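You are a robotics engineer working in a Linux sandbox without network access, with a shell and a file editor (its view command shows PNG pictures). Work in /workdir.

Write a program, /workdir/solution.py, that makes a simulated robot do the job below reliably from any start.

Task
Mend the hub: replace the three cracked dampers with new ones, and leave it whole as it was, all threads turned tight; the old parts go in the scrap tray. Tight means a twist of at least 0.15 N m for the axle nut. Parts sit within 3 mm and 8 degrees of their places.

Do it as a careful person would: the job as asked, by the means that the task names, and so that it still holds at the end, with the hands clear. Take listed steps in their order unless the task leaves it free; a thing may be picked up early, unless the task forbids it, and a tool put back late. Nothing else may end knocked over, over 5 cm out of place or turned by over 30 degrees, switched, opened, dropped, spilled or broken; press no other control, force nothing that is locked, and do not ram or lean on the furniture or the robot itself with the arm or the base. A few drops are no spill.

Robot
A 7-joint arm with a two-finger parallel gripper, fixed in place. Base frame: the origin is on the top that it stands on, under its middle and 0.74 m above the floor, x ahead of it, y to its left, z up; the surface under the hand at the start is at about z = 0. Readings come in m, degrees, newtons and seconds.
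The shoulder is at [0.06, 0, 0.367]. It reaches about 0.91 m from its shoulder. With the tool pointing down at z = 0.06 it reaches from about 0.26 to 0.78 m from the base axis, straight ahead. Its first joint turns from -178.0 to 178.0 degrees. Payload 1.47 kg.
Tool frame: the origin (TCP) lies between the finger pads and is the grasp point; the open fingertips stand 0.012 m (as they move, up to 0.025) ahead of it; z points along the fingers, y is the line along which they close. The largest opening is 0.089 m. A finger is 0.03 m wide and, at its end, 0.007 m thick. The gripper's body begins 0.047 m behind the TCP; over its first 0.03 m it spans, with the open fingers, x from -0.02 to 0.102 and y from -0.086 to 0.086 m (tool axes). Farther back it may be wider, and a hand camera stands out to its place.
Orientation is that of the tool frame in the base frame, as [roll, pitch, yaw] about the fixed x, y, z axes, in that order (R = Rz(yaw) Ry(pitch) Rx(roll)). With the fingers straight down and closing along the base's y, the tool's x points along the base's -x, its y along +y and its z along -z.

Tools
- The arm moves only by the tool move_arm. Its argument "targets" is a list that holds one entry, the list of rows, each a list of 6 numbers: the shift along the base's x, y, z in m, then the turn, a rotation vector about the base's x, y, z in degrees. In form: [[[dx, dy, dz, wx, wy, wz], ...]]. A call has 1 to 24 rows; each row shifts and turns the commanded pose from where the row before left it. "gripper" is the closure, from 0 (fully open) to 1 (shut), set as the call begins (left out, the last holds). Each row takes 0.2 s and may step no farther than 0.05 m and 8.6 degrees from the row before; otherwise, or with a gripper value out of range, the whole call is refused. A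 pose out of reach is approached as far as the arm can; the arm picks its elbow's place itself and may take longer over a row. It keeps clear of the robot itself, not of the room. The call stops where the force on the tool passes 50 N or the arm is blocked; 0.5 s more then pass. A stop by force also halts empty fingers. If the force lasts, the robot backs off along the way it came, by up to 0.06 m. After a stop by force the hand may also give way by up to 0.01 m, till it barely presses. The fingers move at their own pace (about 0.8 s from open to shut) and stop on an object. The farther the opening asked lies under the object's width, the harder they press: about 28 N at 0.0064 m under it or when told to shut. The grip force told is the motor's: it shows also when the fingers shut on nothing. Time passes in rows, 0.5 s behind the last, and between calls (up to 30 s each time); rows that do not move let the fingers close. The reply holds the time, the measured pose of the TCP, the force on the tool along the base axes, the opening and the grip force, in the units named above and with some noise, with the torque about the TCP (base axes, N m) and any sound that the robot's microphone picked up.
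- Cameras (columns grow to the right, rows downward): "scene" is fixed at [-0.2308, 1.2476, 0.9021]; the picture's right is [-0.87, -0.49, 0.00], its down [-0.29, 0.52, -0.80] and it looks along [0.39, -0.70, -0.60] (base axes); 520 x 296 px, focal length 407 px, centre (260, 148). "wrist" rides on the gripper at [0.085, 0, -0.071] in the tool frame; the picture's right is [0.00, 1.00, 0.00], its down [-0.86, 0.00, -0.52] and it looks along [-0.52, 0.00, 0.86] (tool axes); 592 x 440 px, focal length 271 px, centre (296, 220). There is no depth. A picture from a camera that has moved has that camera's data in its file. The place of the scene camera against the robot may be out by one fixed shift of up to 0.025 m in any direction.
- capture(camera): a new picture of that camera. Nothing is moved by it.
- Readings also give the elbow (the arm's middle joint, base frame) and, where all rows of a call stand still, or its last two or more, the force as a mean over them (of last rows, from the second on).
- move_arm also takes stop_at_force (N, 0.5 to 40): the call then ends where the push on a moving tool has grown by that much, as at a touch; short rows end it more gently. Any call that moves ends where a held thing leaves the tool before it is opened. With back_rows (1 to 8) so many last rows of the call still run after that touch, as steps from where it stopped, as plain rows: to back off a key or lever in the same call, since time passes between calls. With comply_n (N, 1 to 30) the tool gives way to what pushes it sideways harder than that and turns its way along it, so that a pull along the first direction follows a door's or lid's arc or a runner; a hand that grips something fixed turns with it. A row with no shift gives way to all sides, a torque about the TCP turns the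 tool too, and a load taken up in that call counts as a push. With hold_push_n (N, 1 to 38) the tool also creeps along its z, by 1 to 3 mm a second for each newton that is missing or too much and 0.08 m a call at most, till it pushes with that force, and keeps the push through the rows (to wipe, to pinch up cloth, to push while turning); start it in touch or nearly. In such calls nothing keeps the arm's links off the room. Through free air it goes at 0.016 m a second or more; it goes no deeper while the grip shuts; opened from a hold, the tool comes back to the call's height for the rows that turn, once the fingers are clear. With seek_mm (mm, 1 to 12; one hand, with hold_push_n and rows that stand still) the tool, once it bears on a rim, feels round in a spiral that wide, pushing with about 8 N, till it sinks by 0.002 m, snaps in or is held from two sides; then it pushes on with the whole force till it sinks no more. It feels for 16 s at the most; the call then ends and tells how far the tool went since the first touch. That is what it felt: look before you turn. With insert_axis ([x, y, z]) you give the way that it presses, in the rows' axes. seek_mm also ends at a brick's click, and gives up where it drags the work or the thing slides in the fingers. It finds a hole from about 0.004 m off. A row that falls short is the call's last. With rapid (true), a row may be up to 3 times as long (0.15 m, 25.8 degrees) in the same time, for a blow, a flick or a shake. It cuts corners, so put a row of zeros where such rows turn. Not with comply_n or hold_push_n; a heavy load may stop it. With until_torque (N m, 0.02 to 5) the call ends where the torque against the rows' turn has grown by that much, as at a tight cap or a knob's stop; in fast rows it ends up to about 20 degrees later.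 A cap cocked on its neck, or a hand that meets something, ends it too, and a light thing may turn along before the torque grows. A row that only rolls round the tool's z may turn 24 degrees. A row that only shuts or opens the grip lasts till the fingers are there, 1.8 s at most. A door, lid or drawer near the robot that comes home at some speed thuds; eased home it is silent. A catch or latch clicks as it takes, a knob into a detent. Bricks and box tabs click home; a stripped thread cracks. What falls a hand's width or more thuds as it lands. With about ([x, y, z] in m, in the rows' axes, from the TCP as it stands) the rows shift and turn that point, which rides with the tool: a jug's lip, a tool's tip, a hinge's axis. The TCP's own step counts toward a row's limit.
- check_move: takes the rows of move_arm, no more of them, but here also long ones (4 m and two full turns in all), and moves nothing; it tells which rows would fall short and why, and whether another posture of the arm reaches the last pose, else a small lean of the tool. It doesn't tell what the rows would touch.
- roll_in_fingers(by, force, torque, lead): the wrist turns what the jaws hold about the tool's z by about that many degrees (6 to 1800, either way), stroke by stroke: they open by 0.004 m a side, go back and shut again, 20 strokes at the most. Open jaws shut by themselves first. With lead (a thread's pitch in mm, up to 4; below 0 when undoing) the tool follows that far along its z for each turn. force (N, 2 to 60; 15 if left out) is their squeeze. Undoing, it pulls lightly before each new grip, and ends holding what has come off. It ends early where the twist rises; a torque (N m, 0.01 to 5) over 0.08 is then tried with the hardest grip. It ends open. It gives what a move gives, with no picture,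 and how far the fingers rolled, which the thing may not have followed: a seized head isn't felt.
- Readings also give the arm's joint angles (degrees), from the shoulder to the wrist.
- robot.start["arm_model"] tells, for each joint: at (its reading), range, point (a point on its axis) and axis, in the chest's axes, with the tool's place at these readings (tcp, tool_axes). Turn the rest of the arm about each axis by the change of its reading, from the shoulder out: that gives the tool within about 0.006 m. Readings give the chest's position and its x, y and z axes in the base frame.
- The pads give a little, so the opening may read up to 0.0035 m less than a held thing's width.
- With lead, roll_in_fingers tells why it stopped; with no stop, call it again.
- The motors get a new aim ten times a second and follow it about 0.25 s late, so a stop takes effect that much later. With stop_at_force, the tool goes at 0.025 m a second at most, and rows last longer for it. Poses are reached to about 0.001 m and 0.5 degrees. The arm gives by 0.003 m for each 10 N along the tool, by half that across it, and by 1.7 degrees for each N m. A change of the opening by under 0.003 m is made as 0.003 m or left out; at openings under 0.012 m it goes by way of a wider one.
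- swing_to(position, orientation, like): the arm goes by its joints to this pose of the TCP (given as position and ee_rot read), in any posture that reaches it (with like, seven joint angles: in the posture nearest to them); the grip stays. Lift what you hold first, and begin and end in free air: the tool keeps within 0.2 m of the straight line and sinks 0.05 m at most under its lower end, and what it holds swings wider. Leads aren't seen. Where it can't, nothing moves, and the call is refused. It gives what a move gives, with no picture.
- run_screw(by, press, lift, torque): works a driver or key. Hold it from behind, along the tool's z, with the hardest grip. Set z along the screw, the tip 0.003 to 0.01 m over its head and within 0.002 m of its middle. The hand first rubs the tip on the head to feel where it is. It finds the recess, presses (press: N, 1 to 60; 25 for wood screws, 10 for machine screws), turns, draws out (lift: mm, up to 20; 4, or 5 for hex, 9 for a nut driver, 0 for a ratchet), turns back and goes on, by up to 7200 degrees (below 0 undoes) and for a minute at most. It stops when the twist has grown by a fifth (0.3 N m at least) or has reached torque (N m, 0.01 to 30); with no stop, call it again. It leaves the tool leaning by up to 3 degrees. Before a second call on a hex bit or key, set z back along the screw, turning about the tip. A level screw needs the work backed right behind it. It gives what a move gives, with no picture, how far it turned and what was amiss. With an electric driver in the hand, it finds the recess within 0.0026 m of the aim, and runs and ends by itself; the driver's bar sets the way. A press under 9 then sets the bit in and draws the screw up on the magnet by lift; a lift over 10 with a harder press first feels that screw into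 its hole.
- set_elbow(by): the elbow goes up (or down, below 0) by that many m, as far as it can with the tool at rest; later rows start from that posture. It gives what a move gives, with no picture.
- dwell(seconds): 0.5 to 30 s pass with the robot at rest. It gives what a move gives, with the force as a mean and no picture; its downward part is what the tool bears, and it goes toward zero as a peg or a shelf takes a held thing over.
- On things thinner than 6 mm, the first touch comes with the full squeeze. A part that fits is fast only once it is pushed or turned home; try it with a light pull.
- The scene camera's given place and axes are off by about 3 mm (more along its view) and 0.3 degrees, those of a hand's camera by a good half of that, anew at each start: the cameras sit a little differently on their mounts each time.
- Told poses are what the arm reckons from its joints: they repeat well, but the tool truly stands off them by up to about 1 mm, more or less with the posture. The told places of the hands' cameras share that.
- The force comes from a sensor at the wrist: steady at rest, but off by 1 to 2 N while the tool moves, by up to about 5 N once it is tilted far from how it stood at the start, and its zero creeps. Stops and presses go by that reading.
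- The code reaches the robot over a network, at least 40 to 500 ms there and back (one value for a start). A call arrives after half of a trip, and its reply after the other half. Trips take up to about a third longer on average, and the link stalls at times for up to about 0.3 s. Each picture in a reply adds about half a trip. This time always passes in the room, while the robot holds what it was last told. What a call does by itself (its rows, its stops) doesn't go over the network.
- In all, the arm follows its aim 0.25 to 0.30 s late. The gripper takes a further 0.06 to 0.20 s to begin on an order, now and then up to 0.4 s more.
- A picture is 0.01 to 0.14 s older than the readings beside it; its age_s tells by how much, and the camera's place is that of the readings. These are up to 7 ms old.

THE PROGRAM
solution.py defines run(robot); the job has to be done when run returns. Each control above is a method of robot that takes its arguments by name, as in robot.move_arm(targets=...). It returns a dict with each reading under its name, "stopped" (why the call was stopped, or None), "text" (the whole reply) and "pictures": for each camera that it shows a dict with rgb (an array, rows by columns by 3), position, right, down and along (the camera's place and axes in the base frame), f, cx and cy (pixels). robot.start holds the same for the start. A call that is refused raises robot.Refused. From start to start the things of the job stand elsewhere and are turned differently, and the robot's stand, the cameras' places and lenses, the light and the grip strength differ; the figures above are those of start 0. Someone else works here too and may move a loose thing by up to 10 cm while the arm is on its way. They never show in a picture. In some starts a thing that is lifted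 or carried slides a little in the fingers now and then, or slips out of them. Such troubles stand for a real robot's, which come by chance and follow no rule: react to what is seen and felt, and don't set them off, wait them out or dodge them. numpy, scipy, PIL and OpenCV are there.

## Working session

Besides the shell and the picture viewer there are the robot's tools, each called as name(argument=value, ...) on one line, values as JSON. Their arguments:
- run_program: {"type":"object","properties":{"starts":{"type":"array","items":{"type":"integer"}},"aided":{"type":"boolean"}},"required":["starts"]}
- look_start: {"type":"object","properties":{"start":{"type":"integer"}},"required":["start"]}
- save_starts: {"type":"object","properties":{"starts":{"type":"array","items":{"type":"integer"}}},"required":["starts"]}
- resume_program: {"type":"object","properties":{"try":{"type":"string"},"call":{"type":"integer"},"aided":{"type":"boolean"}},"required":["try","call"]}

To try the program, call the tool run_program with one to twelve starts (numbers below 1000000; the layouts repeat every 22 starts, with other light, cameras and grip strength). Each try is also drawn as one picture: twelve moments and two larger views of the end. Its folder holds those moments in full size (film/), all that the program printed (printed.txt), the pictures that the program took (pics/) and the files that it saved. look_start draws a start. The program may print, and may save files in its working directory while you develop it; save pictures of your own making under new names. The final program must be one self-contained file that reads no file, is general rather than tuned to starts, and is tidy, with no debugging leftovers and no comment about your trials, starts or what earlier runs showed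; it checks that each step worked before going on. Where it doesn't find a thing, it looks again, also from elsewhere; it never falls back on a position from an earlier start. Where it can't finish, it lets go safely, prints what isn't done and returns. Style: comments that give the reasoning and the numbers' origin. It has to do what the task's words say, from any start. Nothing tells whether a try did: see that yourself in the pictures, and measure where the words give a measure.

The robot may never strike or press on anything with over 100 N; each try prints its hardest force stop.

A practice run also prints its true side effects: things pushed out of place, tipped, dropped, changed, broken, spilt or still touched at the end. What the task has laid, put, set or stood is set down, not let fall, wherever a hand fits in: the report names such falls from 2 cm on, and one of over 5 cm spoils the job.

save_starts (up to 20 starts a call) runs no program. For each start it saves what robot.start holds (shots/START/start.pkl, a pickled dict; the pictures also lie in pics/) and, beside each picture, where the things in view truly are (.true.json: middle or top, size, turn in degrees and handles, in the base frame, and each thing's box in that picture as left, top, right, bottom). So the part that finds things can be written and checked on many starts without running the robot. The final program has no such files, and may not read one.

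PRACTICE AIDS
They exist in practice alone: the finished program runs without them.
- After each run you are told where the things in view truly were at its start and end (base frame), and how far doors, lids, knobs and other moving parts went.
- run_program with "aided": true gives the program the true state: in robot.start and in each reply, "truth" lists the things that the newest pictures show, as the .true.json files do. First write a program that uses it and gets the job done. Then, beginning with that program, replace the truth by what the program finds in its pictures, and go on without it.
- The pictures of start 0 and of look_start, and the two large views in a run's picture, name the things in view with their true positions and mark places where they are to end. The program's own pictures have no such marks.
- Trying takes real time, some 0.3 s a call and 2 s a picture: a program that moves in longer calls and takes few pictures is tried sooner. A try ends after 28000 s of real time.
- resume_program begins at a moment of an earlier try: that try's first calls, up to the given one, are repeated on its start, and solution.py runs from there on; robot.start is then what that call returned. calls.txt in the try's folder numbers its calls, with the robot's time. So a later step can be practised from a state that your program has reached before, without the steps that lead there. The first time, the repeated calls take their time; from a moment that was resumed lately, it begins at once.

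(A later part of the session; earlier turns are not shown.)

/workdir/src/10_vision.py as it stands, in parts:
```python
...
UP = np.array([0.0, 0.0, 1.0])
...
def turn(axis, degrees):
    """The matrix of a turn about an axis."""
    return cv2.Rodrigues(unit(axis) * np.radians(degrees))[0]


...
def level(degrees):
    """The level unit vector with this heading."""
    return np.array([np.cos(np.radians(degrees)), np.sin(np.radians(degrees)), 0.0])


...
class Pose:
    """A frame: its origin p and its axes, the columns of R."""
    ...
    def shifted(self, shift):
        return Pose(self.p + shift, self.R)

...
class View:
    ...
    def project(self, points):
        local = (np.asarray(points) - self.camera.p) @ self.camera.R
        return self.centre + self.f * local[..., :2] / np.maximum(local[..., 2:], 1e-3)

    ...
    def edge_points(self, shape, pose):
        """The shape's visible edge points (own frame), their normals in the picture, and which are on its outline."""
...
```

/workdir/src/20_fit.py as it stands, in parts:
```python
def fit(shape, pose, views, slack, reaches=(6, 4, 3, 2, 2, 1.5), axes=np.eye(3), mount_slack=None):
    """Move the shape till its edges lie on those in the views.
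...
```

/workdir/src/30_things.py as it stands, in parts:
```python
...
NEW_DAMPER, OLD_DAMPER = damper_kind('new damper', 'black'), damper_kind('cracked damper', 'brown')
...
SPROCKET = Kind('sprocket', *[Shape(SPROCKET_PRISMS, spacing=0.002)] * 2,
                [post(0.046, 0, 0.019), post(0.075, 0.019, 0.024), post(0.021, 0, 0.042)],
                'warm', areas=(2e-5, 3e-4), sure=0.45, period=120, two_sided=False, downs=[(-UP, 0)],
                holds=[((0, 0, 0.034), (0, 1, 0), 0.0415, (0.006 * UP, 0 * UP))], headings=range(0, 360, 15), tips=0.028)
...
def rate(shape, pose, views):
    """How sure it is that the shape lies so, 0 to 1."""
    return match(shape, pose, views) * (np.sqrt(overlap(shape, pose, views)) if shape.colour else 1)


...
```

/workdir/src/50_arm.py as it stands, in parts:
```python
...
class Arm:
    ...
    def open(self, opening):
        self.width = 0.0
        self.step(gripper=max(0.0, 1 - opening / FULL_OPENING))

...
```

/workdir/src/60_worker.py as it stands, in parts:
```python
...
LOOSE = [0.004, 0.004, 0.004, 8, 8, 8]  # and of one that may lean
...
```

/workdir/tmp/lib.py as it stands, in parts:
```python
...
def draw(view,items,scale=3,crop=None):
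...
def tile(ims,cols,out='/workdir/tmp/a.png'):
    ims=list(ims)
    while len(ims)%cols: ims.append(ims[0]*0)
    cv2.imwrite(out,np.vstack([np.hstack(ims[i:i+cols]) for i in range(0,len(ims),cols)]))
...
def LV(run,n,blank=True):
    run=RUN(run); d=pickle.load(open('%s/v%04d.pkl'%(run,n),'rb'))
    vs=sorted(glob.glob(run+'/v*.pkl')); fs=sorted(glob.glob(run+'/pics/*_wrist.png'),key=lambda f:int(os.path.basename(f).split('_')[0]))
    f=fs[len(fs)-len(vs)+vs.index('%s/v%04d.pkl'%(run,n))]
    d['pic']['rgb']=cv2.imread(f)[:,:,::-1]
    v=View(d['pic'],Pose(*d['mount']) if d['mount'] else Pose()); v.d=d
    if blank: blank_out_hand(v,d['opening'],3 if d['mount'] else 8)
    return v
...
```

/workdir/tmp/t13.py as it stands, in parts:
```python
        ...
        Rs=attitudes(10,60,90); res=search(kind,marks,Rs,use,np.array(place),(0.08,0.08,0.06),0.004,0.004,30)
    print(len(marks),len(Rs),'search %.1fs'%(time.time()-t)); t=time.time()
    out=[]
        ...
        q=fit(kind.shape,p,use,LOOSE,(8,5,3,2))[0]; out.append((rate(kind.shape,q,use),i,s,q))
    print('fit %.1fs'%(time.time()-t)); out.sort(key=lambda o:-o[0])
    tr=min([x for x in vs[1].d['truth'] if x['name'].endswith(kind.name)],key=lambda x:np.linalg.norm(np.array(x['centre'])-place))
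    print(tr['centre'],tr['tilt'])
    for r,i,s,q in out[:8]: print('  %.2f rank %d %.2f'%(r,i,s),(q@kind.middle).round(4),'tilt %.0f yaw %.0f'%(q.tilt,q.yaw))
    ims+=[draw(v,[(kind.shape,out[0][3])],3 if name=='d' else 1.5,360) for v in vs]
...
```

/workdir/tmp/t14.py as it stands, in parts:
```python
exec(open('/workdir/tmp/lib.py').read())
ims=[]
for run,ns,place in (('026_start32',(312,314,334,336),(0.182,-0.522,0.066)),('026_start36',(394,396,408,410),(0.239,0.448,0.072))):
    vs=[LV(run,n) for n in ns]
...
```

View /workdir/tmp/a.png

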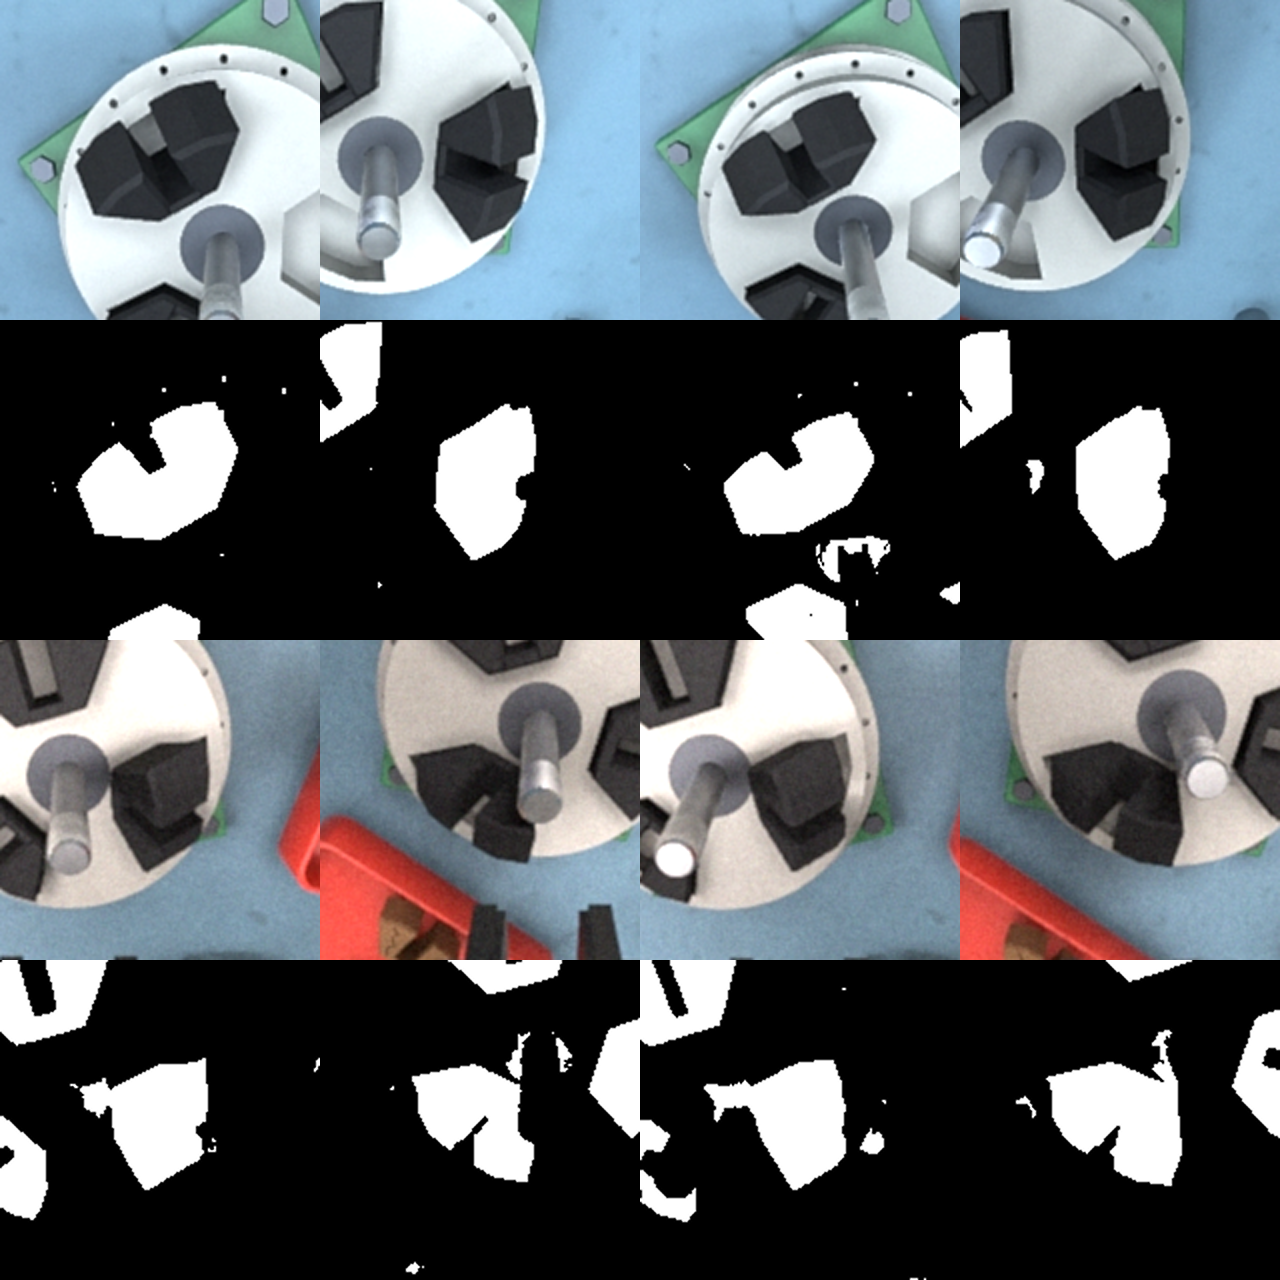

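```bash
cd /workdir && cat > tmp/t15.py <<'EOF'
exec(open('/workdir/tmp/lib.py').read())
import time
def attitudes(step,period,lowest):
    out=[]
    for tilt in np.arange(0,lowest+1,step):
        n=max(1,round(360*np.sin(np.radians(tilt))/step))
        for a in np.arange(n)*360/n:
            out+=[turn(level(a),tilt)@turn(UP,y) for y in np.arange(0,period,step)]
    return np.array(out)
def edge_maps(view,blur):
    dx, dy = (cv2.Sobel(view.smoothed, cv2.CV_32F, *order) / 8 for order in ((1, 0), (0, 1)))
    gain = view.usable / (20 + np.linalg.norm(view.smoothed, axis=2))
    for angle in np.arange(12) * np.pi / 12:
        along, across = (np.linalg.norm(dx * np.cos(a) + dy * np.sin(a), axis=2) * gain for a in (angle, angle + np.pi / 2))
        contrast = np.maximum(along - 1.5 * across, 0)
        yield cv2.GaussianBlur(cv2.dilate(contrast ** 2 / (contrast ** 2 + C ** 2), np.ones((2*blur, 2*blur))), (0, 0), blur)
def search(shape,poses,views,within,blur):
    middle=poses[0]@shape.corners.mean(0)
    cell=0.001*blur
    shifts=np.stack(np.meshgrid(*[np.arange(-int(w/cell),int(w/cell)+1)*cell for w in within]),-1).reshape(-1,3)
    per=[]
    for view in views:
        d=np.round(view.project(middle+shifts)-view.project(middle)).astype(int); reach=np.abs(d).max()
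        per.append((view,[np.pad(e,reach) for e in edge_maps(view,blur)],reach,(d[:,1]+reach)*(2*reach+1)+d[:,0]+reach))
    res=[]
    for pose in poses:
        score=0
        for view,edges,reach,idx in per:
            points, normals, outline = view.edge_points(shape, pose)
            total = np.zeros((2 * reach + 1,) * 2, np.float32)
            bins = np.round(np.arctan2(normals[:, 1], normals[:, 0]) * 12 / np.pi).astype(int) % 12
            w=(1+2*outline).astype('f4')
            for (u, v), k, weight in list(zip(view.project(pose @ points).round().astype(int).tolist(), bins, w))[::blur]:
                total += weight * edges[k][v:v + 2 * reach + 1, u:u + 2 * reach + 1]
            score=score+total.ravel()[idx]/(w.sum()+20)*blur
        res.append((score.max()/len(views),pose.shifted(shifts[score.argmax()])))
    return sorted(res,key=lambda r:-r[0])
ims=[]
C=float(sys.argv[1]); BL=int(sys.argv[2]); STEP=int(sys.argv[3])
for run,ns,name,place in (('026_start32',(312,314,334,336),'d',(0.185,-0.521,0.07)),('026_start36',(394,396,408,410),'d',(0.24,0.45,0.07)),('026_start32',(655,657,659,661),'s',(0.2,-0.42,0.05))):
    vs=[LV(run,n) for n in ns]; kind=NEW_DAMPER if name=='d' else SPROCKET
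    tr=min([x for x in vs[1].d['truth'] if x['name'].endswith(kind.name)],key=lambda x:np.linalg.norm(np.array(x['centre'])-place))
    if name=='s': place=np.array(tr['centre'])+0.01
    use=vs[2:]
    t=time.time()
    Rs=attitudes(STEP,360 if name=='d' else 60,90)
    res=search(kind.shape,[Pose(place,R)@Pose(-kind.middle) for R in Rs],use,(0.016,0.016,0.024),BL)
    print(len(Rs),'search %.1fs'%(time.time()-t)); t=time.time()
    out=[]
    for i,(s,p) in enumerate(res[:40]):
        q=fit(kind.shape,p,use,LOOSE)[0]; out.append((rate(kind.shape,q,use),i,s,q))
    print('fit %.1fs'%(time.time()-t)); out.sort(key=lambda o:-o[0])
    print(tr['centre'],tr['tilt'])
    for r,i,s,q in out[:6]: print('  %.2f rank %d %.2f'%(r,i,s),(q@kind.middle).round(4),'tilt %.0f yaw %.0f'%(q.tilt,q.yaw))
    ims+=[draw(v,[(kind.shape,out[0][3])],3 if name=='d' else 1.5,300) for v in vs]
tile(ims,4)
EOF
python3 tmp/t15.py 0.05 2 15
```

```text
2496 search 5.6s
fit 0.8s
[0.182, -0.522, 0.066] 132
  0.84 rank 37 0.58 [ 0.1821 -0.5222  0.0654] tilt 48 yaw -111
  0.84 rank 1 0.73 [ 0.1821 -0.5222  0.0654] tilt 48 yaw -111
  0.84 rank 5 0.68 [ 0.1821 -0.5222  0.0654] tilt 48 yaw -111
  0.84 rank 22 0.60 [ 0.1821 -0.5222  0.0654] tilt 48 yaw -111
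  0.84 rank 3 0.68 [ 0.1821 -0.5222  0.0654] tilt 48 yaw -111
  0.84 rank 10 0.62 [ 0.1821 -0.5222  0.0654] tilt 48 yaw -111
2496 search 5.6s
fit 0.8s
[0.239, 0.448, 0.072] 62
  0.79 rank 15 0.61 [0.239  0.4489 0.0714] tilt 63 yaw -111
  0.79 rank 2 0.70 [0.239  0.4489 0.0714] tilt 63 yaw -111
  0.79 rank 14 0.61 [0.239  0.4489 0.0714] tilt 63 yaw -111
  0.79 rank 5 0.63 [0.239  0.4489 0.0714] tilt 63 yaw -111
  0.79 rank 3 0.69 [0.239  0.4489 0.0714] tilt 63 yaw -111
  0.79 rank 19 0.61 [0.239  0.4489 0.0714] tilt 63 yaw -111
416 search 3.6s
fit 2.1s
[0.198, -0.397, 0.053] 44
  0.77 rank 2 0.52 [ 0.1977 -0.3967  0.0527] tilt 44 yaw -1
  0.54 rank 1 0.53 [ 0.1977 -0.3967  0.0527] tilt 44 yaw 24
  0.52 rank 4 0.51 [ 0.1977 -0.3967  0.0528] tilt 44 yaw 33
  0.37 rank 0 0.59 [ 0.2023 -0.3997  0.0579] tilt 45 yaw 2
  0.37 rank 11 0.48 [ 0.1978 -0.3976  0.0509] tilt 45 yaw 25
  0.34 rank 8 0.50 [ 0.1984 -0.3982  0.0526] tilt 46 yaw 6
```

View /workdir/tmp/a.png

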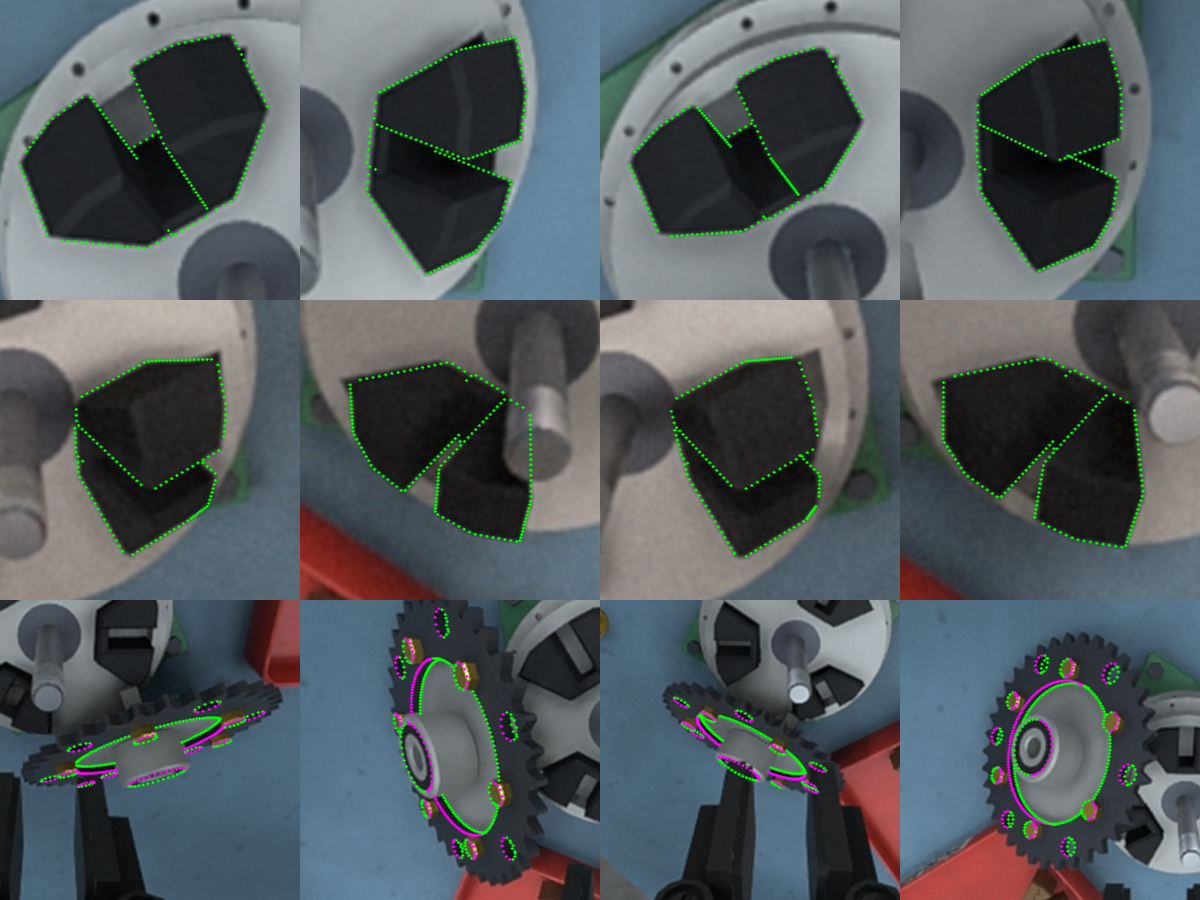

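```bash
cd /workdir && for f in runs/0{1[6-9],2[0-5]}_*/log.txt; do grep -n "MISHAP the part slipped" $f | cut -d: -f1 | while read n; do echo -n "$(dirname $f | cut -c6-) | "; head -$n $f | grep "#### STEP" | tail -1 | cut -c13-60 | tr '\n' '|'; head -$n $f | grep " \. " | tail -1 | sed 's/  */ /g' | cut -c1-130; done; done; ls runs | wc -l; for r in 016 017 018 019 020 021 022 023 024 025; do echo -n "$r: "; for d in runs/${r}_*; do echo -n "$(basename $d | cut -c10-)($(grep -c '#### STEP' $d/log.txt 2>/dev/null)) "; done; echo; done
```

```text
021_start7 |  #### STEP 7 take the sprocket off| 216.8 132 . move_arm d=8x [ 0. 0. 85.] [0. 0. 0.] -> [ 395.9 -341.6 192.5] e [0. 0. 0.] F [0.1, 0.0, -0.3] Mz 0.0 w 0.0064 ff 2.8
025_start24 |  #### STEP 12 fit a new damper| 363.3 204 . swing_to dq=78 q=[22, 33, -1, 102, 2, 44, 23] -> [600.9 212.2 151.5] e [0. 0. 0.] F [0.2, -0.3, -0.1] Mz 0.01 w 0.007
025_start24 |  #### STEP 14 fit a new damper| 546.2 317 . swing_to dq=17 q=[24, 24, 0, 108, 0, 48, 38] -> [565.9 221.2 194.5] e [0. 0. 0.] F [1.4, -5.0, 0.8] Mz 0.04 w 0.0135 
025_start41 |  #### STEP 10 put a cracked damper in the tray| 431.9 210 . move_arm stop_at_force=4.0 d=13x [ 0. 0. -24.] [0. 0. 0.] -> [161.9 647.9 51.4] e [0.6 0.7 0. ] F [0.9, -0.8, 1.9] Mz
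57
016: 0(12) 2(13) 
017: 2(3) 
018: 0(0) 
019: 0(0) 
020: 1(1) 10(1) 11(1) 3(1) 4(5) 5(5) 6(1) 7(1) 8(5) 9(1) 
021: 7(19) 9(19) 
022: 0(0) 
023: 20(0) 7(0) 
024: 1(5) 10(5) 11(5) 13(5) 14(5) 16(5) 18(5) 19(5) 20(5) 3(5) 6(5) 7(5) 
025: 24(19) 30(11) 40(19) 41(11) 
```

```bash
cd /workdir && ls shots | tr '\n' ' '; ls shots/3 shots/3/pics; python3 - <<'EOF'
import cv2,glob,numpy as np
ims=[cv2.imread(glob.glob('/workdir/shots/%d/pics/*scene.png'%i)[0]) for i in range(0,22)][:12]
ims=[cv2.resize(i,(420,240)) for i in ims]
cv2.imwrite('/workdir/tmp/a.png',np.vstack([np.hstack(ims[i:i+3]) for i in range(0,12,3)]))
EOF
```

```text
0 1 10 11 12 13 14 15 16 17 18 19 2 20 21 22 23 3 4 44 45 5 6 7 8 9 shots/3:
pics
start.pkl

shots/3/pics:
000_scene.json
000_scene.png
000_scene.true.json
000_wrist.json
000_wrist.png
000_wrist.true.json
```

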